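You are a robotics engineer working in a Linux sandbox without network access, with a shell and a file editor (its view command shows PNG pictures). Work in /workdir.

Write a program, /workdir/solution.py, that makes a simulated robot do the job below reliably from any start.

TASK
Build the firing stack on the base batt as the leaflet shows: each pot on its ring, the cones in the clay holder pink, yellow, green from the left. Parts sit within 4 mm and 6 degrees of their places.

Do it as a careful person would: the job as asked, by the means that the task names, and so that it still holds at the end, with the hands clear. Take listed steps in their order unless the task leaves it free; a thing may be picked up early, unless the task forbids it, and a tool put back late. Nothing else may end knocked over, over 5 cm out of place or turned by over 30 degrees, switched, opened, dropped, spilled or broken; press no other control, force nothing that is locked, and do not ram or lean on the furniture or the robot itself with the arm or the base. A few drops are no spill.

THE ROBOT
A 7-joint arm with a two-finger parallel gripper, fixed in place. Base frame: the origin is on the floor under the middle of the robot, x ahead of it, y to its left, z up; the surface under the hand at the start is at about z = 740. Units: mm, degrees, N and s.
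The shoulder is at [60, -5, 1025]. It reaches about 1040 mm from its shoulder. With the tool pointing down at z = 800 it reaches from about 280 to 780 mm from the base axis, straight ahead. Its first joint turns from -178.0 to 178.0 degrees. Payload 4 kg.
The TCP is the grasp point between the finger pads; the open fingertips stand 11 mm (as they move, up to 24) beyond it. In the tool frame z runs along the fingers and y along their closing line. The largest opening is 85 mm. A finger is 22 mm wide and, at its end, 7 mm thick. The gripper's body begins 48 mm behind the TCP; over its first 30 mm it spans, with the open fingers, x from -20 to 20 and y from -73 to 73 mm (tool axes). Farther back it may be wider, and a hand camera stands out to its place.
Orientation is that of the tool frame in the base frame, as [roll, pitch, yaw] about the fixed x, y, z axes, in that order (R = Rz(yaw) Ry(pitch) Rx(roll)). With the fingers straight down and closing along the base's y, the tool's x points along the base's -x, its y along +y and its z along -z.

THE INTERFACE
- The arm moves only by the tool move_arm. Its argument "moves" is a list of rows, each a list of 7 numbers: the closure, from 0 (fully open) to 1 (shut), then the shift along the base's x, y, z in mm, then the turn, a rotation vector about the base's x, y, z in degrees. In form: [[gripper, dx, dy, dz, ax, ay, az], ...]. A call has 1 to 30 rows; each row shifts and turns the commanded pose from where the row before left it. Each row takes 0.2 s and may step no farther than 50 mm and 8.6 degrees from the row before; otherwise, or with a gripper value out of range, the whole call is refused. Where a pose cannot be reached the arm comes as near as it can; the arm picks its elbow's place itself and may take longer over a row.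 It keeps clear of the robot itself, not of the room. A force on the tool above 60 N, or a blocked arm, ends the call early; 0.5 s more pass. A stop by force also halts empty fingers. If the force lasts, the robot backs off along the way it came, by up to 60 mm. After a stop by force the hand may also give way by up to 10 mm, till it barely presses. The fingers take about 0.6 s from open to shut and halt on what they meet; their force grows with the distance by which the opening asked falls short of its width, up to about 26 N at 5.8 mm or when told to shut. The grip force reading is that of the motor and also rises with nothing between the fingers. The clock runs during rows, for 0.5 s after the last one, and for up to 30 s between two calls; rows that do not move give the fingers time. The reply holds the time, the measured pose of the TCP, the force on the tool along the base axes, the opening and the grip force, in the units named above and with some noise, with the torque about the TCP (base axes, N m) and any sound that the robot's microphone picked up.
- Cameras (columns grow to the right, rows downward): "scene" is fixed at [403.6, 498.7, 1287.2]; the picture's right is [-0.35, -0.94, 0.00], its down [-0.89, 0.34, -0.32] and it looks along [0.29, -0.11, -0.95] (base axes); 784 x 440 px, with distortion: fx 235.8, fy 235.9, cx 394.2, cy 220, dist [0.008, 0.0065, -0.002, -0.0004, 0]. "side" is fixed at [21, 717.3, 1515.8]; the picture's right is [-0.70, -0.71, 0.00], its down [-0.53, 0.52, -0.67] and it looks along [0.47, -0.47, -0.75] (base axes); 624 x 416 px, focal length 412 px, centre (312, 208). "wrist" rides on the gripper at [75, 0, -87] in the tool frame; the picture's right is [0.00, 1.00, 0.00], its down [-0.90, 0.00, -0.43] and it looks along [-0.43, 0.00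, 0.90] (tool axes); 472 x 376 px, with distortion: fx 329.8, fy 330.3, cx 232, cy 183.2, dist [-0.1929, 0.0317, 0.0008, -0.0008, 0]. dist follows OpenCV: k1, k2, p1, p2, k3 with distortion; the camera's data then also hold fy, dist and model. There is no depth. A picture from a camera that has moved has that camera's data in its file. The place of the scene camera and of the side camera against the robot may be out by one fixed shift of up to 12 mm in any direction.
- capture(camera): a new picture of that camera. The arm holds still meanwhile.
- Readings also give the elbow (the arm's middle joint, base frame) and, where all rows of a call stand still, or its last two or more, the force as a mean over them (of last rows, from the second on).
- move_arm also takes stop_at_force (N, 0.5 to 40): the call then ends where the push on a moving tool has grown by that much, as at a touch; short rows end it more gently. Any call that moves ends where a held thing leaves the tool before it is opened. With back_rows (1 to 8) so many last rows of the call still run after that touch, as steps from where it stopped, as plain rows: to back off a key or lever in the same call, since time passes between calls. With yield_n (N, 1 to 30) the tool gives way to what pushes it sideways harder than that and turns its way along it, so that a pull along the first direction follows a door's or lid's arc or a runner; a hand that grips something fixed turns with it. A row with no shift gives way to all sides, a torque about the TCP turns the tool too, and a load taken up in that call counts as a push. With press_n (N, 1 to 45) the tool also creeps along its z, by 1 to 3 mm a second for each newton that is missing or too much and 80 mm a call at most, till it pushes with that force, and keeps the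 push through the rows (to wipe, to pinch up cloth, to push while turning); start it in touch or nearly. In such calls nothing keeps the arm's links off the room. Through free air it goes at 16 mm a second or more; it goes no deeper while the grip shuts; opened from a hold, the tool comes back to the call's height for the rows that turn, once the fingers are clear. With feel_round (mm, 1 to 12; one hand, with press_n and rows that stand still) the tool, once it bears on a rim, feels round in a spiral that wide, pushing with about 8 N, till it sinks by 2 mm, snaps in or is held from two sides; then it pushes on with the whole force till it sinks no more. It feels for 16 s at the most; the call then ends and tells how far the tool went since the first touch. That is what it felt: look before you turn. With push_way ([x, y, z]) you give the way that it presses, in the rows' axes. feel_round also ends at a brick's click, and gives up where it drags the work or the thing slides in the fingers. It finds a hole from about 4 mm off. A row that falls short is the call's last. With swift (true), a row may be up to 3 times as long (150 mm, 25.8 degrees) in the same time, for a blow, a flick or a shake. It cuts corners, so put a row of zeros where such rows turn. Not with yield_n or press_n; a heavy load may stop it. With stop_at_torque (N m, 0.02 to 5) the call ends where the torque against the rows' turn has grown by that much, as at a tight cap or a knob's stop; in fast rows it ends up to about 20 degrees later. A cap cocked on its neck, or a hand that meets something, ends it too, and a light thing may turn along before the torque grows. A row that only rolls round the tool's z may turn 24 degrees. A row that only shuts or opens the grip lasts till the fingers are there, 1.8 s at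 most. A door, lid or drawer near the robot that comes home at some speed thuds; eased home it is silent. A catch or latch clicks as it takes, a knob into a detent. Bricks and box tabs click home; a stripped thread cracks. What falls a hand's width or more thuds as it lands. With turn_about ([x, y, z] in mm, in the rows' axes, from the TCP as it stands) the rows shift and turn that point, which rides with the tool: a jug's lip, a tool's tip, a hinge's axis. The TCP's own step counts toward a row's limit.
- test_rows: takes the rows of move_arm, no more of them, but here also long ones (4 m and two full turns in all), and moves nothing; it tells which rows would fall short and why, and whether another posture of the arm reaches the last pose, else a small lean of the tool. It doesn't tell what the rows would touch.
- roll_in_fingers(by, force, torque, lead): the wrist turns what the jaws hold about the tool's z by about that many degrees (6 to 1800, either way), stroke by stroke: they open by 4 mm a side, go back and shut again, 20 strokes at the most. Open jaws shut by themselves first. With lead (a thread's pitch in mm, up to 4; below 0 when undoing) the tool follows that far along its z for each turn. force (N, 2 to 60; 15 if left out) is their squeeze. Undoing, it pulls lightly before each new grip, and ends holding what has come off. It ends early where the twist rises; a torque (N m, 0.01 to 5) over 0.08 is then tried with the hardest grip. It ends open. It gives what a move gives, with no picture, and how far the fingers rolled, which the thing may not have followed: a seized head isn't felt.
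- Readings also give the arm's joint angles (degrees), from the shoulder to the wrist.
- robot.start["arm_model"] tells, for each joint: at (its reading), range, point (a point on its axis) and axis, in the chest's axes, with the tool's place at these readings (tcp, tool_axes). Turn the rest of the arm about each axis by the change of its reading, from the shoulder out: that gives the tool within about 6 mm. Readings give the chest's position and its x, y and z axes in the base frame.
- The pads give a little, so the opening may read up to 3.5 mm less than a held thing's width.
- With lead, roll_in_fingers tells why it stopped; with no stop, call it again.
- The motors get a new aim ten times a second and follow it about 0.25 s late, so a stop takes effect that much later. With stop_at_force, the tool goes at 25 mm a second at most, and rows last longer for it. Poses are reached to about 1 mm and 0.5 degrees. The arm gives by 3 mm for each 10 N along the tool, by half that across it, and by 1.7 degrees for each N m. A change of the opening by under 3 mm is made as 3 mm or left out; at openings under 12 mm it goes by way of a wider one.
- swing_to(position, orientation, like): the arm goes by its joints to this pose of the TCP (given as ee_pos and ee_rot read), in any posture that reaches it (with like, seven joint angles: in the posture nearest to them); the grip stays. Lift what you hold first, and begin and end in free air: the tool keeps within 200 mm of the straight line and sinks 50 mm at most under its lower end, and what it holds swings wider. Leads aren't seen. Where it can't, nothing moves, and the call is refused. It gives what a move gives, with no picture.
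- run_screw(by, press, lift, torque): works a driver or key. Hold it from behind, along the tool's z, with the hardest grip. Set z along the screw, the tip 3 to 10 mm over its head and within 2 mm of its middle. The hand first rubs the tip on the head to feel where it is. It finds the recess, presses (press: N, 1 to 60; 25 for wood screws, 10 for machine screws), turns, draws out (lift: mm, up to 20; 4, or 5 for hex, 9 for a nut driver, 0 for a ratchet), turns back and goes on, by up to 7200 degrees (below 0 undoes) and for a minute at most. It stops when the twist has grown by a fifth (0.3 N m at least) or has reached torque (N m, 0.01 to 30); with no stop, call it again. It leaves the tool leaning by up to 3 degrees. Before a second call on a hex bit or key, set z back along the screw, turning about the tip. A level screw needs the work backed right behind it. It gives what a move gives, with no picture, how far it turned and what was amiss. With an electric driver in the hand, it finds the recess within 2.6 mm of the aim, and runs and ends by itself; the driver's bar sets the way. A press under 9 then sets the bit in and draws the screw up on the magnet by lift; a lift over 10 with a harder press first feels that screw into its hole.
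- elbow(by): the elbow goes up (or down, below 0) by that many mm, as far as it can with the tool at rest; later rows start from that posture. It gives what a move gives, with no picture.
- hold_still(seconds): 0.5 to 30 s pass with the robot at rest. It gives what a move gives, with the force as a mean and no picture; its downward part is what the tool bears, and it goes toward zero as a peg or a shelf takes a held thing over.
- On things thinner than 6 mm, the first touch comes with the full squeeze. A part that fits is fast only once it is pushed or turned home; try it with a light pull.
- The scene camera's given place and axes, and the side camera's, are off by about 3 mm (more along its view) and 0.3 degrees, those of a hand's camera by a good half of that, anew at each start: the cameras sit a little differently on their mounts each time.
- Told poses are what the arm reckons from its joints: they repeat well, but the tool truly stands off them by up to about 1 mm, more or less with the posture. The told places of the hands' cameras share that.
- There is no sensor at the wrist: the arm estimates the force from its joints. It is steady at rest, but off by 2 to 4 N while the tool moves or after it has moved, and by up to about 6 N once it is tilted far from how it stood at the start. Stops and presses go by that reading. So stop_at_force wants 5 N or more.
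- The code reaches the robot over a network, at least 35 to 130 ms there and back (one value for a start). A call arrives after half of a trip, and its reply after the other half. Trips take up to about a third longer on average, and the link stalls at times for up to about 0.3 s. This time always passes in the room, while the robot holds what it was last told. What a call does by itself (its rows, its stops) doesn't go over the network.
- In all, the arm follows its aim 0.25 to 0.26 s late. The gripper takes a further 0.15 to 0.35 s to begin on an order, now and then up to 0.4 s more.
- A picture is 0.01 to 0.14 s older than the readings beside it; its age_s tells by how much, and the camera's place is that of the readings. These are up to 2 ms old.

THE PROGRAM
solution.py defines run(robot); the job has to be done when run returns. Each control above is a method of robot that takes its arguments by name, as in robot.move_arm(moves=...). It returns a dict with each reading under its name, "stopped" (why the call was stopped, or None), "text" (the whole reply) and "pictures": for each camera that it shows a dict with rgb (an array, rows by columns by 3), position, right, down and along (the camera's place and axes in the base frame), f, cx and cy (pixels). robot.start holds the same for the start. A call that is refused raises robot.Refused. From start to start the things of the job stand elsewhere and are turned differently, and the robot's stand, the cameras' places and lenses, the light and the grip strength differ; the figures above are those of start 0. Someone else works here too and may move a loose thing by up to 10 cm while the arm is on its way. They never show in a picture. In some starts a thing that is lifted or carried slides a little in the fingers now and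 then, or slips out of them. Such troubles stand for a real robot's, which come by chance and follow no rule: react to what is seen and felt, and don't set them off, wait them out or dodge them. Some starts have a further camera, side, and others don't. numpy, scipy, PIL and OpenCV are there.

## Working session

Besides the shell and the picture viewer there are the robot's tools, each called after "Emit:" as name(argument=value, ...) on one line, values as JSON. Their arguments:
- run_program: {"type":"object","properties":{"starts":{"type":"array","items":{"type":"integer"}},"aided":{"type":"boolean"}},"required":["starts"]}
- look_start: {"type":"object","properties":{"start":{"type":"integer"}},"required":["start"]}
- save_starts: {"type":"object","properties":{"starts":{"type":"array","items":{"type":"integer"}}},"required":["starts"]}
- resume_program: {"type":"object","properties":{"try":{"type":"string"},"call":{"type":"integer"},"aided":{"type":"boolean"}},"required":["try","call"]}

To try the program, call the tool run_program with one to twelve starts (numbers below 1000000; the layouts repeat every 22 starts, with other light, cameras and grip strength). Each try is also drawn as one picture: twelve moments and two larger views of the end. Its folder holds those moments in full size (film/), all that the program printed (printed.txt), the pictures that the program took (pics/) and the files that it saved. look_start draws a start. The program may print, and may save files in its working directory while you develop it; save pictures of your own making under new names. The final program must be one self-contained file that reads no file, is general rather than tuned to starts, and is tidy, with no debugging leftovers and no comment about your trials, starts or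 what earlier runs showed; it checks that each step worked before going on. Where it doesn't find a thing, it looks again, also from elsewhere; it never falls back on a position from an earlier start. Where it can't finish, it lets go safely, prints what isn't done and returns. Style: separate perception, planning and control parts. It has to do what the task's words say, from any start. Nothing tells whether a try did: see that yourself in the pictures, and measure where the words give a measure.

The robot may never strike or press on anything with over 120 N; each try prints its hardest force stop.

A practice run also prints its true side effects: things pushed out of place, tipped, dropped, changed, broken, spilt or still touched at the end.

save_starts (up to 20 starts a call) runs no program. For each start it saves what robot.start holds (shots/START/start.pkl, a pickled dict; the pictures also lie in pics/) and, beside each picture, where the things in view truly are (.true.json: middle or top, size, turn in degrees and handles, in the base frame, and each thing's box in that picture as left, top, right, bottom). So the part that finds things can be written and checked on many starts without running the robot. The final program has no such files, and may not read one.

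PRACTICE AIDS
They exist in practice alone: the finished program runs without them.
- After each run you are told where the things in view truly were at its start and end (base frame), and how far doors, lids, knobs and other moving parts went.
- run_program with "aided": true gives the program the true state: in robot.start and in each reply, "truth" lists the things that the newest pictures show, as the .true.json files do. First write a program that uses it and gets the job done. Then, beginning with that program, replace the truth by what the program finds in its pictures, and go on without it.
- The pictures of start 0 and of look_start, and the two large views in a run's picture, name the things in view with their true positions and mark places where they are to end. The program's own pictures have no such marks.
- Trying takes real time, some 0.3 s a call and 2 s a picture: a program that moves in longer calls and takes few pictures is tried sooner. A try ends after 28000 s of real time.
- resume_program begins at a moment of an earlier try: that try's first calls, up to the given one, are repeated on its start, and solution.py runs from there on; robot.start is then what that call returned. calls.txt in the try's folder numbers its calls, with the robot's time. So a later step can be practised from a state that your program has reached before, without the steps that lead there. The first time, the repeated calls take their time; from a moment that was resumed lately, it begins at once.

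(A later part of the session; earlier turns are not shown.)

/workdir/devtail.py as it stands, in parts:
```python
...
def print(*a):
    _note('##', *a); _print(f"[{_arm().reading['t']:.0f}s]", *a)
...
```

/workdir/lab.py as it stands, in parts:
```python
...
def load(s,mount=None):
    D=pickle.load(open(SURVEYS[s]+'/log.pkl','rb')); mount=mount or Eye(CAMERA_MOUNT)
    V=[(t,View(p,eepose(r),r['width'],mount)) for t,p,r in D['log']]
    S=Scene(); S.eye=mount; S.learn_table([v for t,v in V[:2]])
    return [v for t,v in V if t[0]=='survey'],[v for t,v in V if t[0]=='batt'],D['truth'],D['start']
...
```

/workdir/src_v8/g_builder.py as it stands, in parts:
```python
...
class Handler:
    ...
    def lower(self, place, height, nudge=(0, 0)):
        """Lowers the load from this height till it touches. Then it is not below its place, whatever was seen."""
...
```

```bash
cd /workdir && cat src/e_planner.py src/f_arm.py
```

```text
# ======================================================================================
# Planning: grasps, routes and viewpoints
# ======================================================================================

APPROACH = 65.0       # how far before a grasp the hand stops to look
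LIFT = 28.0           # how far a part goes straight up or down over its place
RELEASE_PLAY = 9.0    # by how much the fingers open to let go
SLIDE = 150.0         # how far a fallen part may be slid in one go
LEANS = (0, 12, 22, 32, 42, 52)
SIDE_LEANS = (45, 38, 52, 60, 75, 90, 110, 122, 135)
LEDGES = [(-100, 10, 16, -90), (100, 10, 16, 90), (-50, 75, 16, 180), (50, 75, 16, 180),
          (-100, 50, 16, -90), (100, 50, 16, 90)]


def hand_points(opening):
    return np.vstack([*finger_links(round(opening)), HAND_BODY])


def pad_points(opening):
    return np.vstack(finger_links(round(opening))[:2])


def backed(tool, distance):
    return shifted(tool, -distance * tool[:3, 2])


def grip_on(kind, height, yaw, lean, roll=0.0):
    """The tool in the part's frame, with the pads across its axis and their lowest corners at `height`."""
    bite = min(12.0, (kind.shape.height - height) / 2)
    tool = tool_pose((0, 0, 0), yaw, lean) @ pose(turn=(roll, 0, 0))
    tool = backed(tool, finger_reach(kind.grip_width) - bite)
    return shifted(tool, (height - apply(tool, pad_points(kind.grip_width))[:, 2].min()) * UP)


def standing_grips(kind):
    ways = itertools.product(enumerate(kind.grip_heights), kind.grip_yaws, LEANS, kind.grip_rolls)
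    for (rank, height), yaw, lean, roll in ways:
        yield 0.8 * rank + (lean / 25) ** 2 + (roll / 5) ** 2, grip_on(kind, height, yaw, lean, roll), kind.grip_width


def side_grips(part):
    """Grips across a round part that lies, with the fingertips just off the ground or just under its axis."""
    kind = part.kind
    levels = part.surface[:, 2].min() + 2.5, part.middle[2] - 7
    ways = itertools.product(enumerate((0.55, 0.4, 0.7)), enumerate(levels), SIDE_LEANS, (1, -1))
    for (rank, share), (shallow, level), lean, side in ways:
        grip = tool_pose((0, 0, share * kind.shape.height), 90 * side, lean * side)
        tool = part.pose @ grip
        lack = max(level - apply(tool, pad_points(kind.grip_width))[:, 2].min(), 0)
        style = 0.4 * rank + 2 * shallow + abs(lean - 45) / 30
        yield style, backed(grip, lack / max(-tool[2, 2], 0.1)), kind.grip_width


def end_grips(kind, depth):
    """Grips on both ends of a part that lies, with the fingertips this far under its axis."""
    length = kind.shape.height
    for side, lean in itertools.product((1, -1), (0, 20, -20, 40, -40)):
        from_above = tool_pose((0, -depth, length / 2), 90, 90) @ pose(turn=(0, 0, 90 * side))
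        corner = pose((11 * np.sign(lean), 0, -finger_reach(length)))
        yield 3 + (lean / 25) ** 2, from_above @ pose(turn=(0, lean, 0)) @ corner, length


def tip_grips(kind):
    """Grips on a lying cone's tip. Pads slide off its slopes, so the tip has to jut out over a ledge."""
    for side, lean in itertools.product((1, -1), SIDE_LEANS):
        yield abs(lean - 45) / 30, grip_on(kind, kind.shape.height / 2 + 4, 90 * side, lean * side), 13.0


def straddles(part):
    """Ways in which the fingers stand astride a lying part, just clear of it, as (cost of the style, grip, opening)."""
    axis, weight = part.pose[:3, 2], part.weight
    yaw = np.degrees(np.arctan2(axis[1], axis[0]))
    ways = itertools.product(enumerate((0.8, 0.6)), (0, 10, -10), (0, 180), (0, 12, -12, 25, -25, 40, -40), (0, 25, -25))
    for (narrow, share), along, side, lean, roll in ways:
        opening = share * part.kind.grip_width - 6
        tool = tool_pose(weight + along * axis + 50 * UP, yaw + side, lean) @ pose(turn=(roll, 0, 0))
        tool = backed(tool, finger_reach(opening))
        while (gap := part.gap(apply(tool, pad_points(opening))).min()) > 2.5 and tool[2, 3] > weight[2]:
            tool = shifted(tool, (1.5 - gap) * UP)
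        yield 3 * narrow + abs(along) / 4 + (lean / 25) ** 2 + (roll / 10) ** 2, inverse(part.pose) @ tool, opening


def grips_on(part):
    """The grips on a part that come from above, as (cost of the style, grip, width), plainest first."""
    kind = part.kind
    if not part.fallen:
        grips = standing_grips(kind)
    elif kind in CONES:
        grips = [*tip_grips(kind), *end_grips(kind, 0.3)]
    else:
        grips = [*side_grips(part), *(end_grips(kind, 9) if kind in (VASE, SHORT_PROP) else ())]
    return sorted((entry for entry in grips if (part.pose @ entry[1])[2, 2] < -0.4), key=lambda entry: entry[0])


@dataclass
class Grasp:
    grip: np.ndarray  # the tool's pose in the part's frame
    width: float      # of the part between the pads; 0 if the fingers only bear on it
    opening: float    # of the fingers on their way in
    goal: np.ndarray  # where the part is set down
    cost: float
    stopover: bool = False


class Planner:
    def __init__(self, kinematics, scene):
        self.arm, self.scene = kinematics, scene
        self.failed = []  # poses of the tool that did not work out

    def clearance(self, points, ignored=(), horizon=30.0):
        """The least distance from these points to any part."""
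        least, low, high = horizon, points.min(0), points.max(0)
        for part in self.scene.parts:
            shape = part.kind.shape
            if part in ignored or np.linalg.norm(part.middle - np.clip(part.middle, low, high)) > shape.bound + least:
                continue
            local = apply(inverse(part.pose), points)
            local = local[((local > shape.box[0] - least) & (local < shape.box[1] + least)).all(1)]
            if len(local):
                least = min(least, shape.gap(local).min())
        return least

    def hand_cost(self, part, place, grip, opening, rise):
        """Zero where the hand easily comes, sees and goes; infinite where it cannot reach or would touch."""
        tool, shape = place @ grip, part.kind.shape
        strain = max(self.arm.strain(at) for at in (tool, shifted(tool, rise * UP), backed(tool, APPROACH)))
        hand = apply(tool, hand_points(opening))
        if strain == np.inf or hand[:, 2].min() < self.scene.table + 0.4:
            return np.inf
        way = np.vstack([hand - tool[:3, 2] * back for back in (0, 12, 30, APPROACH)])
        room = min(self.clearance(way, (part,)), 4 * (hand[:, 2].min() - self.scene.table) + 1.5)
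        if room < 1.5 or shape.gap(apply(inverse(place), way)).min() < 0.8:
            return np.inf
        middle = apply(place, shape.middle)
        sights = np.vstack([np.linspace(apply(backed(tool, back), CAMERA_MOUNT[:3, 3]), middle, 30)[:-3]
                            for back in (0, APPROACH)])
        blind = self.clearance(sights, (part,), 5) < 2
        failures = sum(np.linalg.norm(tool[:3, 3] - other[:3, 3]) < 15
                       and np.linalg.norm(turn_of(tool @ inverse(other))) < 20 for other in self.failed)
        if part.fallen and failures > 2:
            return np.inf
        return strain + (max(12 - room, 0) / 5) ** 2 + self.overhang(hand, middle, shape) + 3 * blind + 4 * failures

    def overhang(self, hand, middle, shape):
        """A cost for reaching out beyond a far part, where the leaflet leans."""
        outward = (middle - self.arm.shoulder) * (1, 1, 0)
        beyond = ((hand - middle) @ unit(outward) - 0.58 * (hand[:, 2] - self.scene.table)).max() - shape.radius
        return (max(beyond - 10, 0) / 15) ** 2 if np.linalg.norm(outward) > 600 else 0.0

    def grasp(self, part, start, goals):
        """The best grasp by which the part can be both taken at `start` and set down at one of the goals, or None."""
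        best, places = Grasp(None, 0, 0, None, np.inf), {}
        for style, grip, width in grips_on(Part(part.kind, start)):
            if style >= best.cost:
                break
            closing = np.vstack([pad_points(width), pad_points(width + RELEASE_PLAY)])
            if self.clearance(apply(start @ grip, closing), (part,), 1) < 0:
                continue
            openings = [min(width + play, FULL_OPENING) for play in ((10,) if part.kind is SHELF else (22, 11))]
            pick, opening = min((self.hand_cost(part, start, grip, opening, LIFT) + 0.7 * rank, opening)
                                for rank, opening in enumerate(openings))
            spin = self.arm.polar(start @ grip)[3]
            for goal in goals if style + pick < best.cost else ():
                key = tuple((goal @ grip).round(2).flat)
                if key not in places:
                    places[key] = (self.hand_cost(part, goal, grip, width + RELEASE_PLAY, 2 * LIFT),
                                   self.arm.polar(goal @ grip)[3])
                place, final_spin = places[key]
                cost = style + pick + place + abs(spin - final_spin) / 400 + abs(spin - 180) / 600
                if cost < best.cost:
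                    best = Grasp(grip, width, opening, goal, cost)
        return best if best.cost < np.inf else None

    def rests_on_table(self, part, attitude):
        """For a few free spots of the table, roomy and near ones first, the poses of a part in this attitude."""
        ranked, chosen = [], []
        for spot in (np.append(spot, self.scene.table) for spot in self.scene.spots):
            radius = np.linalg.norm((spot - self.arm.shoulder)[:2])
            room = self.clearance(np.linspace(spot, spot + 30 * UP, 5), (part,), 85) if 420 < radius < 780 else 0
            if room > 55:
                ranked.append(((room < 85, np.linalg.norm(spot - part.middle) + 5 * (max(radius, 680) - room)), spot))
        for _, spot in sorted(ranked, key=lambda entry: entry[0]):
            if len(chosen) < 5 and all(np.linalg.norm(spot - other) > 70 for other in chosen):
                chosen.append(spot)
        return [[upright(*spot, yaw) @ attitude for yaw in range(0, 360, 15)] for spot in chosen]

    def rests_on_ledges(self, part):
        """For each free stretch of the batt's rim, the pose in which a lying part's tip juts out over it."""
        rests = [batt.pose @ upright(*ledge) @ part.kind.resting(part.kind.tips[0])
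                 for batt in self.scene.parts if batt.kind is BATT for ledge in LEDGES]
        return [[rest] for rest in rests if self.scene.has_room(Part(part.kind, rest))]

    def rests_on_stands(self, shelf):
        """The shelf's pose on each stand that nothing else lies on."""
        rests = [shifted(stand.pose, SHELF.raised * UP) for stand in self.scene.parts if stand.kind is STAND]
        return [[rest] for rest in rests if self.scene.has_room(Part(SHELF, rest), shelf)]

    def stopover(self, part, places, goals):
        """The best grasp that sets the part aside at one of the places, from where it can go on to one of the goals."""
        options = []
        for rests in filter(lambda rests: self.grasp(part, part.pose, rests), places):
            alike = not part.kind.period and tilt_of(rests[0]) < 1
            following = [self.grasp(part, rest, goals or [rest]) for rest in rests[:1 if alike else None]]
            costs = np.resize([grasp.cost if grasp else np.inf for grasp in following], len(rests))
            grasp = self.grasp(part, part.pose, [rest for rest, cost in zip(rests, costs) if cost < costs.min() + 1.5])
            if grasp:
                options.append(replace(grasp, cost=grasp.cost + costs.min(), stopover=True))
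                if options[-1].cost < 12:
                    break
        return min(options, key=lambda option: option.cost, default=None)

    def rests_standing(self, part):
        return [rest for rests in self.rests_on_table(part, np.eye(4)) for rest in rests[::2]]

    def turning_move(self, part):
        """The grasp that lays a fallen part down where it can be stood up. One on its head is tried from all sides."""
        kind, on_head = part.kind, tilt_of(part.pose) > 150
        lying = kind.resting(kind.tips[0] if on_head else tilt_of(part.pose))
        places = self.rests_on_ledges(part) if kind in CONES else self.rests_on_table(part, lying)
        standing = self.rests_standing(part)
        for twin in kind.twins(part.pose)[::3] if on_head else [part.pose]:
            part.pose = twin
            grasp = self.stopover(part, places, standing)
            if grasp:
                return grasp
        return None

    def slides(self, part):
        """The poses toward bare table to which a lying part slides freely, best first, with the ease that they gain."""
        below = [part] + [other for other in self.scene.parts if other.middle[2] < part.surface[:, 2].min()]
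        ways = [np.append(way, 0) for way in self.scene.spots - part.middle[:2] if np.linalg.norm(way) < SLIDE]

        def room(place):
            return self.clearance(apply(place, part.kind.shape.surface[::3]), below, 50)

        def ease(place):
            return room(place) - max(abs(self.arm.polar(place)[1] - 580) - 130, 0) / 3

        needed, at_first, found = min(room(part.pose), 4) - 1, ease(part.pose), []
        for way, share, turn in itertools.product(ways, (0.4, 1), (0, 40, -40, 80, -80)):
            goal = shifted(turned(part.pose, part.middle, turn * UP), share * way)
            if all(room(between(part.pose, goal, k)) > needed for k in (1, 0.1, 0.2, 0.35, 0.5, 0.75)):
                found.append((ease(goal) - at_first - share * np.linalg.norm(way) / 15 - abs(turn) / 20, goal))
        return sorted(found, key=lambda entry: -entry[0])

    def sliding_move(self, part):
        """The straddle that slides a lying part to where it can be gripped, or at least to where it has more room."""
        onward = self.rests_standing(part)
        if part.kind in CONES:
            onward = [rest for rest, in self.rests_on_ledges(part) if self.grasp(part, rest, onward)]
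        grasps = [Grasp(grip, 0, opening, None, style + self.hand_cost(part, part.pose, grip, opening, LIFT), True)
                  for style, grip, opening in straddles(part)]
        grasps = sorted((grasp for grasp in grasps if grasp.cost < np.inf), key=lambda grasp: grasp.cost)[:12]
        options = []
        for gain, goal in self.slides(part) if grasps else ():
            places = [between(part.pose, goal, k) for k in (1, 0.3, 0.65)]
            for grasp in grasps:
                if all(self.hand_cost(part, place, grasp.grip, grasp.opening, LIFT) < np.inf for place in places):
                    options.append((gain, replace(grasp, goal=goal)))
                    if self.grasp(part, goal, onward):
                        return options[-1][1]
                    break
            if len(options) > 40:
                break
        return options[0][1] if options and options[0][0] > 5 else None

    def next_move(self, part, goal):
        """The grasp that brings a part to its goal; failing that, or with no goal, one that moves it aside."""
        goals = [] if goal is None else part.kind.twins(goal)
        grasp = self.grasp(part, part.pose, goals) if goals and not part.fallen else None
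        if not grasp:
            places = self.rests_on_stands(part) if part.kind is SHELF else self.rests_on_table(part, np.eye(4))
            grasp = self.stopover(part, places, goals)
        if not grasp and part.fallen:
            grasp = self.turning_move(part) or self.sliding_move(part)
        return grasp

    def route(self, start, end, spin, opening, load=None):
        """Legs that lead up, round the shoulder and down, over all that stands in between."""
        body = hand_points(opening)[::3]
        if load:
            body = np.vstack([body, apply(inverse(start), load.surface[::2])])

        def room(poses):
            clouds, table = [apply(tool, body) for tool in poses], self.scene.table
            return min(min(self.clearance(cloud, (load,), 22), cloud[:, 2].min() - table) for cloud in clouds)

        needed, best = min(room([start, end]), 21) - 1, (-np.inf, None)
        needed_across = needed if np.linalg.norm(start[:2, 3] - end[:2, 3]) < 25 else 20
        swing = self.arm.swing(start, end, spin)
        for height in np.arange(min(start[2, 3], end[2, 3]), self.scene.table + 380, 20):
            raised = [self.arm.drawn_in(shifted(tool, max(height - tool[2, 3], 0) * UP)) for tool in swing]
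            legs = [[self.arm.drawn_in(between(start, raised[0], k)) for k in (0.25, 0.5, 0.75, 1)], raised[1:],
                    [self.arm.drawn_in(between(raised[-1], end, k)) for k in (0.25, 0.5, 0.75)] + [end]]
            slack = min(room(legs[0] + legs[2]) - needed, room(legs[1]) - needed_across)
            best = max(best, (slack, legs), key=lambda entry: entry[0])
            if slack >= 0:
                break
        return best[1] or [[start], swing[1:]]

    def viewpoint(self, target, distance, spin, tilt=0.0):
        """A pose from which the camera has the target in the free part of its picture."""
        azimuth = self.arm.polar(tool_pose(target, 0))[0]
        sight = CAMERA_MOUNT[:3, 3] + distance * unit(np.array([-0.3, 0, 1]))
        options = []
        for lean in (0, 10, 20, 30, 40, 50, -10, -20):
            tool = self.arm.from_polar(azimuth, 0, 0, spin, 0, -lean) @ pose(turn=(0, -tilt, 0))
            tool[:3, 3] = target - tool[:3, :3] @ sight
            while self.clearance(apply(tool, hand_points(FULL_OPENING))) < 25:
                tool = shifted(tool, 10 * UP)
            options.append((self.arm.strain(tool) + abs(lean) / 40, tool))
        return self.arm.drawn_in(min(options, key=lambda option: option[0])[1])
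# ======================================================================================
# Control: moving the arm
# ======================================================================================

def paced(path, step, turn):
    """Poses along a path, one for each row, that start and end gently."""
    legs = [max(np.linalg.norm(b[:3, 3] - a[:3, 3]) / step, np.linalg.norm(turn_of(b @ inverse(a))) / turn, 1e-6)
            for a, b in zip(path, path[1:])]
    marks = np.concatenate([[0], np.cumsum(legs)])
    if marks[-1] < 1e-3:
        return []
    count = int(np.ceil(marks[-1] + min(marks[-1], 1.5)))
    speeds = np.minimum(np.minimum(np.arange(count), np.arange(count)[::-1]) + 1, 2.5) / 2.5
    while marks[-1] > speeds.sum():
        speeds = np.insert(speeds, len(speeds) // 2, 1.0)
    places = np.interp(np.cumsum(speeds) / speeds.sum() * marks[-1], marks, np.arange(len(path)))
    legs = np.minimum(places.astype(int), len(path) - 2)
    return [between(path[leg], path[leg + 1], place - leg) for leg, place in zip(legs, places)]


class Arm:
    """Turns poses into rows, and keeps track of the commanded pose that rows start from."""

    def __init__(self, robot):
        self.robot = robot
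        self.reading = robot.start
        self.aim = self.tool
        self.opening = FULL_OPENING

    @property
    def tool(self):
        turn = Rotation.from_euler("xyz", self.reading["ee_rot"], degrees=True)
        return pose(self.reading["ee_pos"], turn.as_rotvec(degrees=True))

    @property
    def width(self):
        return self.reading["width"]

    @property
    def lost_hold(self):
        return self.width < 4 or "left the tool" in (self.reading["stopped"] or "")

    @property
    def spin(self):
        return self.reading["joint angles"][6] + 180

    @property
    def bent_back(self):
        """Whether the shoulder or the wrist is bent the other way than the plans assume."""
        return min(self.reading["joint angles"][joint] for joint in (1, 5)) < -5

    @property
    def elbow_out(self):
        return abs(self.reading["joint angles"][2]) > 55

    def send(self, poses, **options):
        """Runs one row for each pose. Returns whether the arm got through them."""
        for first in range(0, len(poses), 30):
            rows, closure = [], float(np.clip(1 - self.opening / FULL_OPENING, 0, 1))
            for target in poses[first:first + 30]:
                step = [*(target[:3, 3] - self.aim[:3, 3]), *turn_of(target @ inverse(self.aim))]
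                rows.append([closure] + [round(float(value), 3) for value in step])
                self.aim = target
            self.reading = self.robot.move_arm(moves=rows, **options)
            if self.reading["stopped"] or "out of reach" in self.reading["text"]:
                self.aim = self.tool
                return False
        self.aim = between(self.aim, self.tool, 0.3)
        return True

    def follow(self, *legs, step=45.0, **options):
        """Goes along each leg, a list of poses, slowing at its end."""
        poses = [self.aim]
        for leg in legs:
            poses += paced([poses[-1], *leg], step, 8.2)
        return self.send(poses[1:] + poses[-1:], **options)

    def swing_to(self, tool, like):
        """Goes to a pose by the joints, in the posture that is nearest to these joint angles."""
        turn = Rotation.from_matrix(tool[:3, :3]).as_euler("xyz", degrees=True)
        with contextlib.suppress(self.robot.Refused):
            self.reading = self.robot.swing_to(position=tool[:3, 3].tolist(), orientation=turn.tolist(),
                                               like=[float(angle) for angle in like])
        self.aim = self.tool

    def raise_elbow(self):
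        with contextlib.suppress(self.robot.Refused):
            self.reading = self.robot.elbow(by=300)

    def set_opening(self, opening):
        self.opening = opening
        self.send([self.aim])

    def picture(self):
        return self.robot.capture(camera="wrist")["pictures"]["wrist"]
```

```bash
cd /workdir && sed -n 1,290p src/g_builder.py
```

```text
# ======================================================================================
# Control: looking round
# ======================================================================================

SWEEP_RADII, SWEEP_HEIGHT, SWEEP_STEP = (540.0, 600.0, 470.0), 350.0, 22.0
REACH = 900.0  # from the shoulder


class Setback(Exception):
    """A try at a step failed; the step may be tried again."""


class Scout:
    """Moves the hand about, and keeps the scene up to date with its camera."""

    def __init__(self, robot):
        self.arm = Arm(robot)
        self.kinematics = Kinematics(robot.start)
        self.scene = Scene()
        self.planner = Planner(self.kinematics, self.scene)
        self.sweep_radii = itertools.cycle(SWEEP_RADII)
        self.middle = None

    def travel(self, tool, opening, load=None):
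        """Goes to a pose over whatever stands in between. Returns whether the arm got there."""
        arm = self.arm
        for _ in range(2):
            if arm.bent_back:
                self.unbend()
            elif arm.elbow_out:
                arm.raise_elbow()
            legs = self.planner.route(arm.aim, tool, arm.spin, max(opening, arm.width), load)
            if opening > max(arm.opening, arm.width) + 3:
                arm.follow(legs.pop(0))
            arm.opening = opening
            if arm.follow(*legs):
                return True
            if arm.reading["stopped"]:
                break
        return False

    def unbend(self):
        """Brings the arm back to its usual posture, high over the table."""
        arm, height = self.arm, self.scene.table + 380
        arm.follow([shifted(arm.aim, (height - arm.aim[2, 3]) * UP)])
        azimuth = self.kinematics.polar(arm.tool)[0]
        arm.swing_to(self.kinematics.from_polar(azimuth, 500, height, 180), like=(azimuth, 20, 0, 70, 0, 90, 0))

    def look(self):
        return View(self.arm.picture(), self.arm.tool, self.arm.width, self.scene.eye)

    def look_at(self, target, distance, spins, tilt=0.0):
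        """Views of a place from several sides."""
        views = []
        for spin in sorted(spins, reverse=self.arm.spin > 180):
            self.travel(self.planner.viewpoint(target, distance, spin, tilt), FULL_OPENING)
            views.append(self.look())
        return views

    def sweep(self):
        """Views of the whole table: the hand swings along it, there and back, looking ahead."""
        from_polar, table, radius = self.kinematics.from_polar, self.scene.table, next(self.sweep_radii)
        azimuth = home = self.kinematics.polar(self.arm.tool if self.middle is None else tool_pose(self.middle, 0))[0]
        way, views = (1 if self.arm.spin < 180 else -1), []
        for turns in range(3):
            while turns < 2 or (home - azimuth) * way > SWEEP_STEP / 2:
                self.travel(from_polar(azimuth, radius, table + SWEEP_HEIGHT, 180 - 90 * way), FULL_OPENING)
                views.append(self.look())
                if self.middle is None:
                    self.scene.learn_table(views[-1])
                ahead = np.array([from_polar(azimuth + way * angle, far, table, 0)[:3, 3]
                                  for angle in (14, 18, 22, 26) for far in range(400, 800, 25)])
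                following = azimuth + way * SWEEP_STEP
                if views[-1].table_share(ahead) < 0.25 or abs(following - home) > 135 or abs(following) > 160:
                    break
                azimuth = following
            way = -way
        return views

    def find_batt(self):
        """Returns the batt and the views of the table in which it was found."""
        self.scene.learn_table(self.look())
        for _ in SWEEP_RADII:
            views = self.sweep()
            for plate in self.scene.plates(views):
                close = self.look_at(plate.middle, 240, (85, 180, 275))
                batt = self.scene.adopt_batt(plate, close + best_views(views, plate))
                if batt:
                    return batt, views + close
        raise Setback("the batt was not found")

    def survey(self):
        """Finds the batt, on which the camera is calibrated, and all other parts. Returns the batt."""
        scene = self.scene
        batt, views = self.find_batt()
        self.middle = batt.middle
        colours = scene.colour_map(views, self.middle)
        scene.discover(scene.lacking(), colours)
        if scene.lacking():
            scene.discover(scene.lacking(), scene.colour_map(self.sweep(), self.middle))
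        scene.spots = np.vstack([colours.bare_spots(45)] + [part.middle[:2] for part in scene.parts])
        return batt

    def verify(self, lost, guesses):
        """Takes a close look at the first few poses that a lost part may have. Returns the best support and pose."""
        scene, kind, best = self.scene, lost.kind, (0.0, None)
        likely = [guess for guess in guesses
                  if self.kinematics.polar(guess)[1] < REACH or np.linalg.norm((guess - lost.pose)[:2, 3]) < 130]
        for guess in likely[:3]:
            part = Part(kind, guess)
            scene.parts.append(part)
            views = self.look_at(part.middle, 190 + kind.shape.bound, (120, 240))
            scene.forget(part)
            best = max(best, (scene.examine(part, views), part.pose), key=lambda fit: fit[0])
            if best[0] > CERTAIN:
                break
        return best

    def find_again(self, part, goal=None):
        """Looks for a part at its goal, round where it was last known, then all over. Returns whether it was found."""
        scene, toppled = self.scene, []
        scene.forget(part)
        spot = np.append(part.pose[:2, 3], scene.table)
        near_goal = goal is not None and agrees(part.kind, part.pose, goal, 10, 20, height=50)
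        support, found = self.verify(part, [goal] if near_goal else [])
        if support < CERTAIN:
            views = self.look_at(spot, 370, (110, 180, 250))
            toppled = scene.drop_toppled(views)
            guesses = scene.search(part, scene.colour_map(views, spot, 280))
            support, found = max((support, found), self.verify(part, guesses), key=lambda fit: fit[0])
        if support < CONFIRMED:
            support, found = self.verify(part, scene.search(part, scene.colour_map(self.sweep(), self.middle)))
        if support > CONFIRMED:
            part.pose = found
            scene.parts.append(part)
        for other in toppled:
            self.find_again(other)
        return support > CONFIRMED


# ======================================================================================
# Control: handling one part
# ======================================================================================

TOUCH = 6.0  # N
NUDGES = [(0, 0), (0, 0), (0.9, 0), (-0.9, 0), (0, 0.9), (0, -0.9)]


class Handler:
    """Takes parts and sets them down, and knows what the fingers hold."""

    def __init__(self, scout):
        self.scout, self.arm, self.scene, self.planner = scout, scout.arm, scout.scene, scout.planner
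        self.load, self.grip, self.width, self.taken_from = None, None, 0.0, None

    def approach(self, part, goal, neighbours):
        """Brings the open hand before the part, where it has just been seen. Returns the grasp, if there is one."""
        scout, scene = self.scout, self.scene
        for _ in range(5):
            searched = part not in scene.parts
            if searched and not scout.find_again(part, goal):
                raise Setback(f"the {part.kind.name} was not found")
            grasp, expected = self.planner.next_move(part, goal), part.pose
            if grasp is None:
                return None
            if not scout.travel(backed(expected @ grasp.grip, APPROACH), grasp.opening):
                self.planner.failed.append(expected @ grasp.grip)
                continue
            view = scout.look()
            turns = range(-50, 61, 10) if part.kind in CONES and not part.fallen else (-3, 0, 3)
            if searched and not traces_of(part, [view], scene.parts):
                return grasp
            if scene.track(part, [view], RESTING, 7, turns) < CONFIRMED or not scene.has_colour(part, [view]):
                self.planner.failed.append(expected @ grasp.grip)
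                scene.forget(part)
                continue
            gone = [other for other in neighbours if other in scene.parts and scene.is_gone(other, view)]
            neighbours = [other for other in neighbours if other not in gone]
            for other in gone:
                scout.find_again(other)
            if not gone and agrees(part.kind, part.pose, expected, 4, 6):
                return grasp
        raise Setback(f"the {part.kind.name} does not stay in place")

    def give_up(self, part, grasp, reason):
        """Backs off from a part that is not as it was taken to be; it has to be looked for again."""
        self.scene.forget(part)
        self.let_go(grasp.opening)
        raise Setback(reason)

    def take(self, part, grasp):
        """Reaches for the part, looks whether it is still there, grips it and lifts it."""
        arm, scene, expected = self.arm, self.scene, part.pose
        tool = expected @ grasp.grip
        if not arm.follow([backed(tool, APPROACH - 15)], [tool], step=8, stop_at_force=TOUCH + 2):
            self.planner.failed.append(tool)
            if np.linalg.norm(arm.tool[:3, 3] - tool[:3, 3]) > 2:
                self.give_up(part, grasp, f"the hand met something on its way to the {part.kind.name}")
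        view = self.scout.look()
        gone = traces_of(part, [view], scene.parts) and scene.track(part, [view], RESTING, 4) < GONE
        if gone or not agrees(part.kind, part.pose, expected, 4, 12):
            self.give_up(part, grasp, f"the {part.kind.name} has moved")
        arm.set_opening(grasp.width - 12 if part.fallen and grasp.width > 25 else 0)  # so that a miss shoves nothing
        if abs(arm.width - grasp.width + 1) > (8 if part.fallen else 4.5):
            self.planner.failed.append(tool)
            self.give_up(part, grasp, f"the fingers missed the {part.kind.name}")
        arm.opening = 0
        scene.track(part, [self.scout.look()], GRIPPED, 3)
        self.load, self.grip, self.width, self.taken_from = part, inverse(part.pose) @ arm.tool, arm.width, part.pose
        arm.follow([shifted(arm.aim, LIFT * UP)], step=14)
        self.check_load()

    def check_load(self):
        """Moves the load's model along with the hand, and notices if the fingers are empty."""
        part = self.load
        part.pose = self.arm.tool @ inverse(self.grip)
        if self.arm.lost_hold:
            self.scene.forget(part)
            self.let_go(0)
            raise Setback(f"the {part.kind.name} slipped out of the fingers")

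    def let_go(self, opening):
        arm, self.load = self.arm, None
        arm.set_opening(opening)
        arm.follow([backed(arm.aim, APPROACH)], step=20)

    def carry(self, place, height):
        """Brings the load this high over a place."""
        arrived = self.scout.travel(shifted(place, height * UP) @ self.grip, 0, self.load)
        self.check_load()
        if not arrived:
            self.planner.failed.append(place @ self.grip)
            raise Setback(f"the arm did not get the {self.load.kind.name} to its place")

    def sight(self):
        """Measures how the load sits in the fingers. Returns the view."""
        self.check_load()
        view = self.scout.look()
        if self.scene.track_held(self.load, view, self.width - self.arm.width) > CLEAR:
            self.width = self.arm.width
        self.grip = inverse(self.load.pose) @ view.tool
        return view

    def tool_over(self, place, height):
        """The tool's pose that holds the load this high over a place."""
        return shifted(self.load.kind.nearest_twin(place, self.load.pose), height * UP) @ self.grip

    def lower(self, place, height, nudge=(0, 0)):
        """Lowers the load from this height till it touches. Then it is not below its place, whatever was seen."""
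        over, under = (shifted(self.tool_over(place, level), (*nudge, 0)) for level in (height, -12))
        touched = not self.arm.follow([over], [under], step=2, stop_at_force=TOUCH)
        self.check_load()
        if touched:
            self.load.pose = shifted(self.load.pose, max(place[2, 3] - self.load.pose[2, 3], 0) * UP)
            self.grip = inverse(self.load.pose) @ self.arm.tool

    def seat(self, locate, entry):
        """Lowers the load on the place that `locate` finds in a view. Returns whether it went home."""
        arm, place = self.arm, locate(self.sight())
        for nudge in NUDGES:
            for _ in range(3):
                arm.follow([self.tool_over(place, entry + 4)], step=10)
                place = locate(self.sight())
                if np.linalg.norm((self.tool_over(place, entry + 4) - arm.tool)[:3, 3]) < 1.5:
                    break
            self.lower(place, entry + 2, nudge)
            place = locate(self.sight())
            if agrees(self.load.kind, self.load.pose, place, 2.2, 4, height=max(entry / 2, 3)):
                return True
            arm.follow([shifted(arm.aim, 5 * UP)])
        return False

    def release(self):
        """Lets go of the load and backs off. Returns a view of it."""
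        self.let_go(self.arm.width + RELEASE_PLAY)
        return self.scout.look()

    def set_aside(self, place):
        """Sets the load down where nothing has to fit."""
        arm, part = self.arm, self.load
        self.carry(place, LIFT)
        self.sight()
        arm.follow([self.tool_over(place, 16)], step=10)
        self.lower(place, 16)
        self.scene.track(part, [self.release()], SET_DOWN, 4)

    def slide(self, part, grasp):
        """Bears on a part with the fingers astride it, and slides it along."""
        arm, tool = self.arm, part.pose @ grasp.grip
        arm.follow([backed(tool, 10), shifted(tool, 3 * UP)], step=10)
```

```bash
cd /workdir && sed -n 291,545p src/g_builder.py
```

```text
        arm.follow([shifted(tool, -10 * UP)], step=2, stop_at_force=TOUCH)
        grip = inverse(part.pose) @ arm.aim
        path = [between(part.pose, grasp.goal, k) @ grip for k in np.linspace(0.1, 1, 10)]
        arm.follow(path, step=5, press_n=TOUCH, push_way=[0, 0, -1])
        arm.aim, part.pose = arm.tool, grasp.goal
        arm.follow([shifted(arm.aim, 12 * UP)], step=6)
        self.scene.forget(part)
        self.let_go(grasp.opening)

    def move_aside(self, part, grasp):
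        if grasp.width:
            self.take(part, grasp)
            self.set_aside(grasp.goal)
        else:
            self.slide(part, grasp)

    def put_back(self):
        """Frees the hand: the load goes back where it came from, or else down where it is."""
        try:
            if self.load:
                self.set_aside(self.taken_from)
        except Setback:
            if self.load:
                drop = self.load.surface[:, 2].min() - self.scene.table + 10
                self.arm.follow([shifted(self.arm.aim, -drop * UP)], step=4, stop_at_force=TOUCH)
                self.scene.forget(self.load)
                self.release()


# ======================================================================================
# Control: building the stack
# ======================================================================================

TRIES_PER_STEP, SETBACKS_IN_ALL = 7, 20


class Builder:
    """Works through the leaflet's steps, and goes back to any part that does not sit right."""

    def __init__(self, robot):
        self.scout = Scout(robot)
        self.handler, self.scene = Handler(self.scout), self.scout.scene
        self.parts = {}   # the part that each step uses, by the step's name
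        self.done = set()
        self.tries = collections.Counter()

    @property
    def open_steps(self):
        return [step for step in STEPS if step.name not in self.done]

    @property
    def exposed_steps(self):
        """The finished steps whose parts no shelf covers, latest first."""
        finished = [step for step in reversed(STEPS) if step.name in self.done]
        return list(itertools.takewhile(lambda step: step.kind is not SHELF, finished)) or finished[:1]

    @property
    def stack(self):
        return [self.parts["batt"]] + [self.parts[step.name] for step in STEPS if step.name in self.done]

    def part_for(self, step):
        if step.name not in self.parts:
            spare = [part for part in self.scene.parts if part.kind is step.kind and part not in self.parts.values()]
            self.parts[step.name] = spare[0] if spare else Part(step.kind, self.parts["batt"].pose)
        return self.parts[step.name]

    def place_of(self, step):
        """Where a step's part belongs: between its place on the batt and that on its own base."""
        batt, base = self.parts["batt"].pose, self.parts[step.base]
        on_batt = batt @ pose(step.on_batt)
        on_base = base.kind.nearest_twin(base.pose, batt) @ pose(step.place)
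        return between(on_batt, on_base, step.follow)

    def locate(self, step, view):
        """The step's place, after the stack has been measured in this view."""
        if not self.scene.track_together(self.stack, [view]):
            raise Setback("the stack is not where it was")
        base = self.parts[step.base]
        if base.kind is not BATT and self.scene.plain_views(base, [view]):
            self.scene.track(base, [view], SETTLED, 2)
        elif base.kind is HOLDER:  # no search: half hidden, it looks much like its outline on the batt
            self.scene.track(base, [view], SETTLED)
        return self.place_of(step)

    def sits_right(self, step, slack=0.0):
        """Whether a step's part is well inside the tolerance; the margin narrows with each try."""
        shift = min(step.leeway + 0.4 * (self.tries[step] - 1) + slack, 3.4)
        turn = 12 if step.kind in CONES else 4.5  # a cone's turn is hard to see, and is set by its socket
        return agrees(step.kind, self.parts[step.name].pose, self.place_of(step), shift, turn, height=3.5)

    def resting_on(self, step):
        return [later for later in STEPS if later.base == step.name and later.name in self.done]

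    def reopen(self, step):
        for later in self.resting_on(step):
            self.reopen(later)
        self.done.discard(step.name)

    def loose_parts(self, apart_from=None):
        fixed = [apart_from, *self.stack]
        return [part for part in self.scene.parts if part not in fixed and part.kind is not STAND]

    def strays(self):
        """The loose parts on or over the batt that are in the next step's way: a shelf alone, or else all, top down."""
        step, frame = self.open_steps[0], inverse(self.parts["batt"].pose)
        wanted = self.part_for(step)
        loose = self.loose_parts(wanted if step.kind is not SHELF or self.sits_right(step, slack=2) else None)
        over = [part for part in loose
                if (np.abs(apply(frame @ part.pose, part.kind.shape.core)) < BATT_SHAPE.box[1])[:, :2].all(1).any()]
        over.sort(key=lambda part: -part.surface[:, 2].max())
        return [part for part in over if part.kind is SHELF][:1] or over

    def put_aside(self, part):
        """Moves a part to a free spot. Returns whether there was a grasp for that."""
        grasp = self.handler.approach(part, None, self.loose_parts(part))
        if grasp:
            self.done -= {name for name in self.done if self.parts[name] is part}
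            self.handler.move_aside(part, grasp)
        return grasp is not None

    def make_room(self, part):
        """Puts aside the nearest neighbour of a part that the hand cannot get at. Returns whether there was one."""
        topmost = [self.parts[step.name] for step in self.exposed_steps if not self.resting_on(step)]
        gaps = {other: other.gap(part.surface).min() for other in self.loose_parts(part) + topmost}
        near = [other for other in sorted(gaps, key=gaps.get) if gaps[other] < 55 and other.kind is not SHELF]
        return any(map(self.put_aside, near))

    def find_lost(self):
        """Looks for the parts that went missing, latest first; those that sit right count as done again."""
        lost = [step for step in STEPS if step.name in self.parts and self.parts[step.name] not in self.scene.parts]
        found = [step for step in reversed(lost) if self.scout.find_again(self.parts[step.name], self.place_of(step))]
        for step in reversed(found):
            if step.kind is not SHELF and step.base in {"batt", *self.done} and self.sits_right(step, slack=0.5):
                self.done.add(step.name)

    def clear_batt(self):
        """Finds what went astray and takes it off the stack."""
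        for _ in range(6):
            self.find_lost()
            strays = self.strays()
            if not strays:
                return
            moved_off = [stray for stray in strays if self.put_aside(stray)]
            if not moved_off and not self.make_room(strays[0]):
                self.scene.forget(strays[0])
                raise Setback(f"the {strays[0].kind.name} cannot be taken off the stack")
            if strays[0].kind is SHELF:
                self.inspect()

    def build(self, step):
        """Brings a step's part to its place, by way of the bare table where one grasp cannot do it."""
        handler, part = self.handler, self.part_for(step)
        for _ in range(7):
            grasp = handler.approach(part, self.place_of(step), self.loose_parts(part))
            if not grasp:
                self.make_room(part)
                self.scene.forget(part)
                raise Setback(f"no grasp suits the {part.kind.name}")
            if self.sits_right(step, slack=-0.5):
                return
            if not grasp.stopover:
                break
            handler.move_aside(part, grasp)
        else:
            raise Setback(f"the {part.kind.name} does not come to lie within reach")
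        handler.take(part, grasp)
        handler.carry(grasp.goal, step.entry + LIFT)
        if not handler.seat(functools.partial(self.locate, step), step.entry):
            self.scout.planner.failed.append(grasp.goal @ grasp.grip)
            raise Setback(f"the {step.name} does not go home")
        view = handler.release()
        self.locate(step, view)
        if self.scene.track(part, [view], SET_DOWN, 3) < CONFIRMED or not self.sits_right(step):
            raise Setback(f"the {step.name} does not sit right")

    def find_stack(self):
        """Finds the batt anew, and moves the models of all that stands on it along."""
        batt, *carried = self.stack
        before = batt.pose
        self.scene.parts = [part for part in self.scene.parts if part not in carried]
        if not self.scout.find_again(batt, before):
            self.scene.parts.append(batt)
        for part in carried:
            part.pose = batt.pose @ inverse(before) @ part.pose
        self.scene.parts += carried

    def measure_stack(self):
        """Looks at the stack from both sides and follows it, also where it has been moved. Returns the views."""
        for _ in range(2):
            heights = [part.middle[2] for part in self.stack]
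            middle = np.append(self.parts["batt"].middle[:2], (min(heights) + max(heights)) / 2)
            views = self.scout.look_at(middle, 290, (105, 255), tilt=20)
            if self.scene.track_together(self.stack, views) or self.scene.track_together(self.stack[:1], views):
                break
            self.find_stack()
        return views

    def inspect(self):
        """Reopens the steps of uncovered parts that are out of place, or that the views do not bear out."""
        views, doubted, shaken = self.measure_stack(), [], set()
        from_close_by = {part: part.pose for part in self.stack}
        for part in self.stack:
            self.scene.track(part, views, SETTLED, 2 if part.kind is HOLDER else 0)
        for step in self.exposed_steps:
            part = self.parts[step.name]
            plain = self.scene.plain_views(part, views)
            trusted = self.scene.track(part, plain, SET_DOWN, 3) > CLEAR if plain else step.name not in shaken
            if not trusted and not self.resting_on(step):
                doubted.append(part)
            if part in doubted or not self.sits_right(step, slack=1.2):
                print(f"Inspection: the {step.name} is {'in doubt' if part in doubted else 'out of place'}.")
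                self.reopen(step)
                shaken.add(step.base)
        for part in doubted:
            self.scene.forget(part)
        for part in self.stack:
            part.pose = from_close_by[part]

    def advance(self):
        """Does the first open step. Inspects the stack once the holder is full, and before and after each shelf."""
        self.clear_batt()
        step = self.open_steps[0]
        self.tries[step] += 1
        self.build(step)
        self.done.add(step.name)
        if step.kind is CONES[-1] or SHELF in [following.kind for following in [step] + self.open_steps[:1]]:
            self.inspect()

    def run(self):
        """Advances till the stack is whole. After a setback it frees the hand and takes stock."""
        self.parts["batt"], setbacks = self.scout.survey(), 0
        while self.open_steps and self.tries[self.open_steps[0]] < TRIES_PER_STEP and setbacks < SETBACKS_IN_ALL:
            try:
                self.advance()
            except Setback as setback:
                print(f"Setback: {setback}.")
                setbacks += 1
                self.handler.put_back()
                self.find_lost()
                self.inspect()


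def run(robot):
    builder = Builder(robot)
    try:
        builder.run()
    except (Setback, robot.Refused) as reason:
        print(f"Giving up: {reason}.")
        builder.handler.put_back()
    missing = ", ".join(step.name for step in builder.open_steps)
    print(f"Not done: {missing}." if missing else "The stack is built.")
```

```bash
cd /workdir && python3 - <<'E'
import json,glob,numpy as np
names=set()
rows=[]
for f in sorted(glob.glob('shots/*/pics/*scene*.true.json')):
    d=json.load(open(f))
    th=d if isinstance(d,list) else d.get('things',d)
    for t in th:
        names.add(t.get('name'))
    for t in th:
        if 'leaf' in t.get('name','').lower():
            rows.append((f.split('/')[1],t))
print(names)
print(len(rows)); print(rows[:3])
E
ls runs | tail -5; cat devtail.py; cat ev4.sh
```

```text
{'bud vase', 'tall kiln prop', 'slotted shelf', 'cone holder', 'short kiln prop', 'base batt', 'firing cone', 'salt jar lid', 'salt jar'}
0
[]
048_start2205
048_start2207
048_start2209
048_start2210
048_start2211


# ---------------- development logging (not part of the final program)
import pickle as _pk, sys as _sys, traceback as _tb, time as _time
_LOG = dict(views=[], tracks=[], moves=[], notes=[]); _B = []
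_print = print
def _arm(): return _B[0].scout.arm
def _note(*a):
    _LOG['notes'].append(f"{_arm().reading['t']:6.1f} v{len(_LOG['views'])-1:<3d} " + ' '.join(map(str, a)))
def print(*a):
    _note('##', *a); _print(f"[{_arm().reading['t']:.0f}s]", *a)
def _f(a, n=1): return '(' + ' '.join(f'{x:.{n}f}' for x in np.ravel(a)) + ')'
_vi = View.__init__
def _vinit(self, picture, tool, opening, eye):
    _vi(self, picture, tool, opening, eye); self.index = len(_LOG['views'])
    _LOG['views'].append(dict(picture=picture, tool=tool, opening=opening, eye=(eye.mount, eye.zoom, eye.table_warmth), truth=_arm().reading.get('truth'), by=_sys._getframe(2).f_code.co_name,
                              parts=[(p.kind.name, p.pose) for p in _B[0].scene.parts], t=_arm().reading['t']))
View.__init__ = _vinit
_tr = Scene.track
def _track(self, part, views, spreads, *a, **k):
    p0 = part.pose; s = _tr(self, part, views, spreads, *a, **k); D = part.pose @ inverse(p0); by = _sys._getframe(1).f_code.co_name
    _LOG['tracks'].append(dict(view=views[0].index, kind=part.kind.name, before=p0, after=part.pose, support=s, by=by, spreads=spreads))
    if by not in ('is_gone', 'inspect') or by == 'inspect' and spreads != SETTLED or by == 'is_gone' and s < CONFIRMED:
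        _note('  track', by, part.kind.name, 'ok' if s > CONFIRMED else 'LOST', f's{s:.2f} d', _f(part.pose[:3, 3] - p0[:3, 3]), _f(turn_of(D)))
    return s
Scene.track = _track
_th = Scene.track_held
def _theld(self, part, view, *a):
    p0 = part.pose; m0 = part.middle; s = _th(self, part, view, *a)
    _LOG['tracks'].append(dict(view=view.index, kind=part.kind.name, before=p0, after=part.pose, support=s, by='sight', spreads=IN_HAND))
    _note('  held', part.kind.name, f's{s:.2f} d', _f(part.middle - m0), _f(turn_of(part.pose @ inverse(p0))), 'w', _arm().width); return s
Scene.track_held = _theld
_rf = refine
def refine(group, *a, **k):
    s = _rf(group, *a, **k); _LOG['last'] = s; return s
_tt = Scene.track_together
def _ttrack(self, group, views):
    p0 = group[0].pose; _LOG['last'] = -1; ok = _tt(self, group, views); p = group[0].pose
    _note('  stack', 'ok' if ok else 'LOST', f"s{_LOG['last']:.2f} d", _f(p[:3, 3] - p0[:3, 3]), _f(turn_of(p @ inverse(p0)))); return ok
Scene.track_together = _ttrack
_sd = Arm.send
def _send(self, poses, **o):
    ok = _sd(self, poses, **o); r = self.reading
    _LOG['moves'].append(dict(target=poses[-1], tool=self.tool, ok=ok, reading={k: v for k, v in r.items() if k not in ('pictures', 'truth')}, options=o, n=len(poses)))
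    heard = [l for l in r['text'].split('\n') if 'sound' in l or 'heard' in l]
    if not ok or heard: _note('  move', 'ok' if ok else 'STOP', str(r['stopped'])[:48], 'left', _f(poses[-1][:3, 3] - self.tool[:3, 3]), 'F', _f(r['ft_force']), 'w', r['width'], heard or '', *(('q', _f(r['joint angles'], 0)) if not r['stopped'] else ()))
    return ok
Arm.send = _send
def _wrap(cls, name, show):
    f = getattr(cls, name)
    def g(self, *a, **k):
        t = _time.process_time(); r = f(self, *a, **k); _note(name, show(self, r, *a), f'[{_time.process_time() - t:.0f}s cpu]' if _time.process_time() - t > 6 else ''); return r
    setattr(cls, name, g)
def _err(b, step):
    p = b.parts[step.name].pose; e = inverse(step.kind.nearest_twin(b.place_of(step), p)) @ p; return step.name + ' ' + _f(e[:3, 3]) + _f(turn_of(e))
_wrap(Scout, 'survey', lambda b, r: f"{len(b.scene.parts)} table {b.scene.table:.1f} zoom {b.scene.eye.zoom:.4f} lacking {[k.name for k in b.scene.lacking()]} spots {len(b.scene.spots)}")
_wrap(Handler, 'take', lambda b, r, part, g: f"{part.kind.name} w {b.arm.width} cost {g.cost:.1f} lean {180 - tilt_of(g.grip):.0f} polar {_f(b.scout.kinematics.polar(b.arm.tool)[:4], 0)} q {_f(b.arm.reading['joint angles'], 0)}" + ' STOPOVER' * g.stopover)
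_wrap(Handler, 'slide', lambda b, r, part, g: f"{part.kind.name} {_f(g.goal[:3, 3])} F {_f(b.arm.reading['ft_force'])}")
_wrap(Handler, 'seat', lambda b, r, *a: f"{r}")
_wrap(Handler, 'set_aside', lambda b, r, p: f"{_f(p[:3, 3], 0)} tilt {tilt_of(p):.0f}")
_wrap(Scout, 'verify', lambda b, r, p, g: f"{p.kind.name} s{r[0]:.2f} " + (f"{_f(r[1][:3, 3])} tilt {tilt_of(r[1]):.0f} yaw {yaw_of(r[1]):.0f}" if r[1] is not None else ''))
_wrap(Scene, 'examine', lambda b, r, part, v: f"{part.kind.name} s{r:.2f} {_f(part.middle)} tilt {tilt_of(part.pose):.0f}")
_wrap(Builder, 'make_room', lambda b, r, part: part.kind.name)
_wrap(Builder, 'build', lambda b, r, step: f"{_err(b, step)}")
_sr = Builder.sits_right
def _sits(self, step, slack=0.0):
    r = _sr(self, step, slack)
    if slack == 1.2: _note('  INSP', r, _err(self, step))
    return r
Builder.sits_right = _sits
_wrap(Builder, 'inspect', lambda b, r: f"open {len(b.open_steps)}")
_wrap(Scout, 'find_again', lambda b, r, part, *a: f"{r} {part.kind.name} {_f(part.pose[:3, 3])} tilt {tilt_of(part.pose):.0f}")
_wrap(Scene, 'search', lambda b, r, lost, c: f"{lost.kind.name} {[(_f(p[:3, 3], 0), round(tilt_of(p))) for p in r[:3]]}")
_wrap(Planner, 'stopover', lambda b, r, part, att, on: f"{part.kind.name} {r and (round(r.cost, 1), _f(r.goal[:3, 3], 0))}")
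_wrap(Scout, 'unbend', lambda b, r: _f(b.arm.reading['joint angles'], 0))
_re = Arm.raise_elbow
def _relb(self):
    r0, T0 = self.reading, self.tool; _re(self); r = self.reading
    _note('ELBOW', f"{r['t'] - r0['t']:.1f}s", _f(r0['joint angles'], 0), _f(r['joint angles'], 0), 'z', r0['elbow'][2], r['elbow'][2], 'tool', _f(self.tool[:3, 3] - T0[:3, 3]), _f(turn_of(self.tool @ inverse(T0))), 'w', r0['width'], r['width'], r['stopped'], [l for l in r['text'].split('\n') if ':' not in l][:2])
Arm.raise_elbow = _relb
_wrap(Builder, 'put_aside', lambda b, r, part: f'{r} {part.kind.name}')
_bi = Builder.__init__
def _binit(self, robot): _bi(self, robot); _B[:] = [self]
Builder.__init__ = _binit
_run = run
def run(robot):
    try:
        _run(robot)
    except Exception:
        _print(_tb.format_exc()[-900:]); _note(_tb.format_exc()); raise
    finally:
        _LOG['start'] = {k: v for k, v in robot.start.items() if k != 'pictures'}; _LOG['placed'] = {n: p.pose for n, p in _B[0].parts.items()}; _LOG['spots'] = _B[0].scene.spots
        _pk.dump(_LOG, open('log.pkl', 'wb')); open('notes.txt', 'w').write('\n'.join(_LOG['notes']) + '\n')
#!/bin/bash
for d in /workdir/runs/$1_*; do echo == $d; grep "##\|DROP\|search\|find_again\|stopover\|set_aside (\|STOPOVER\|stack LOST\|seat False" $d/notes.txt | cut -c1-${2:-150}; done
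```

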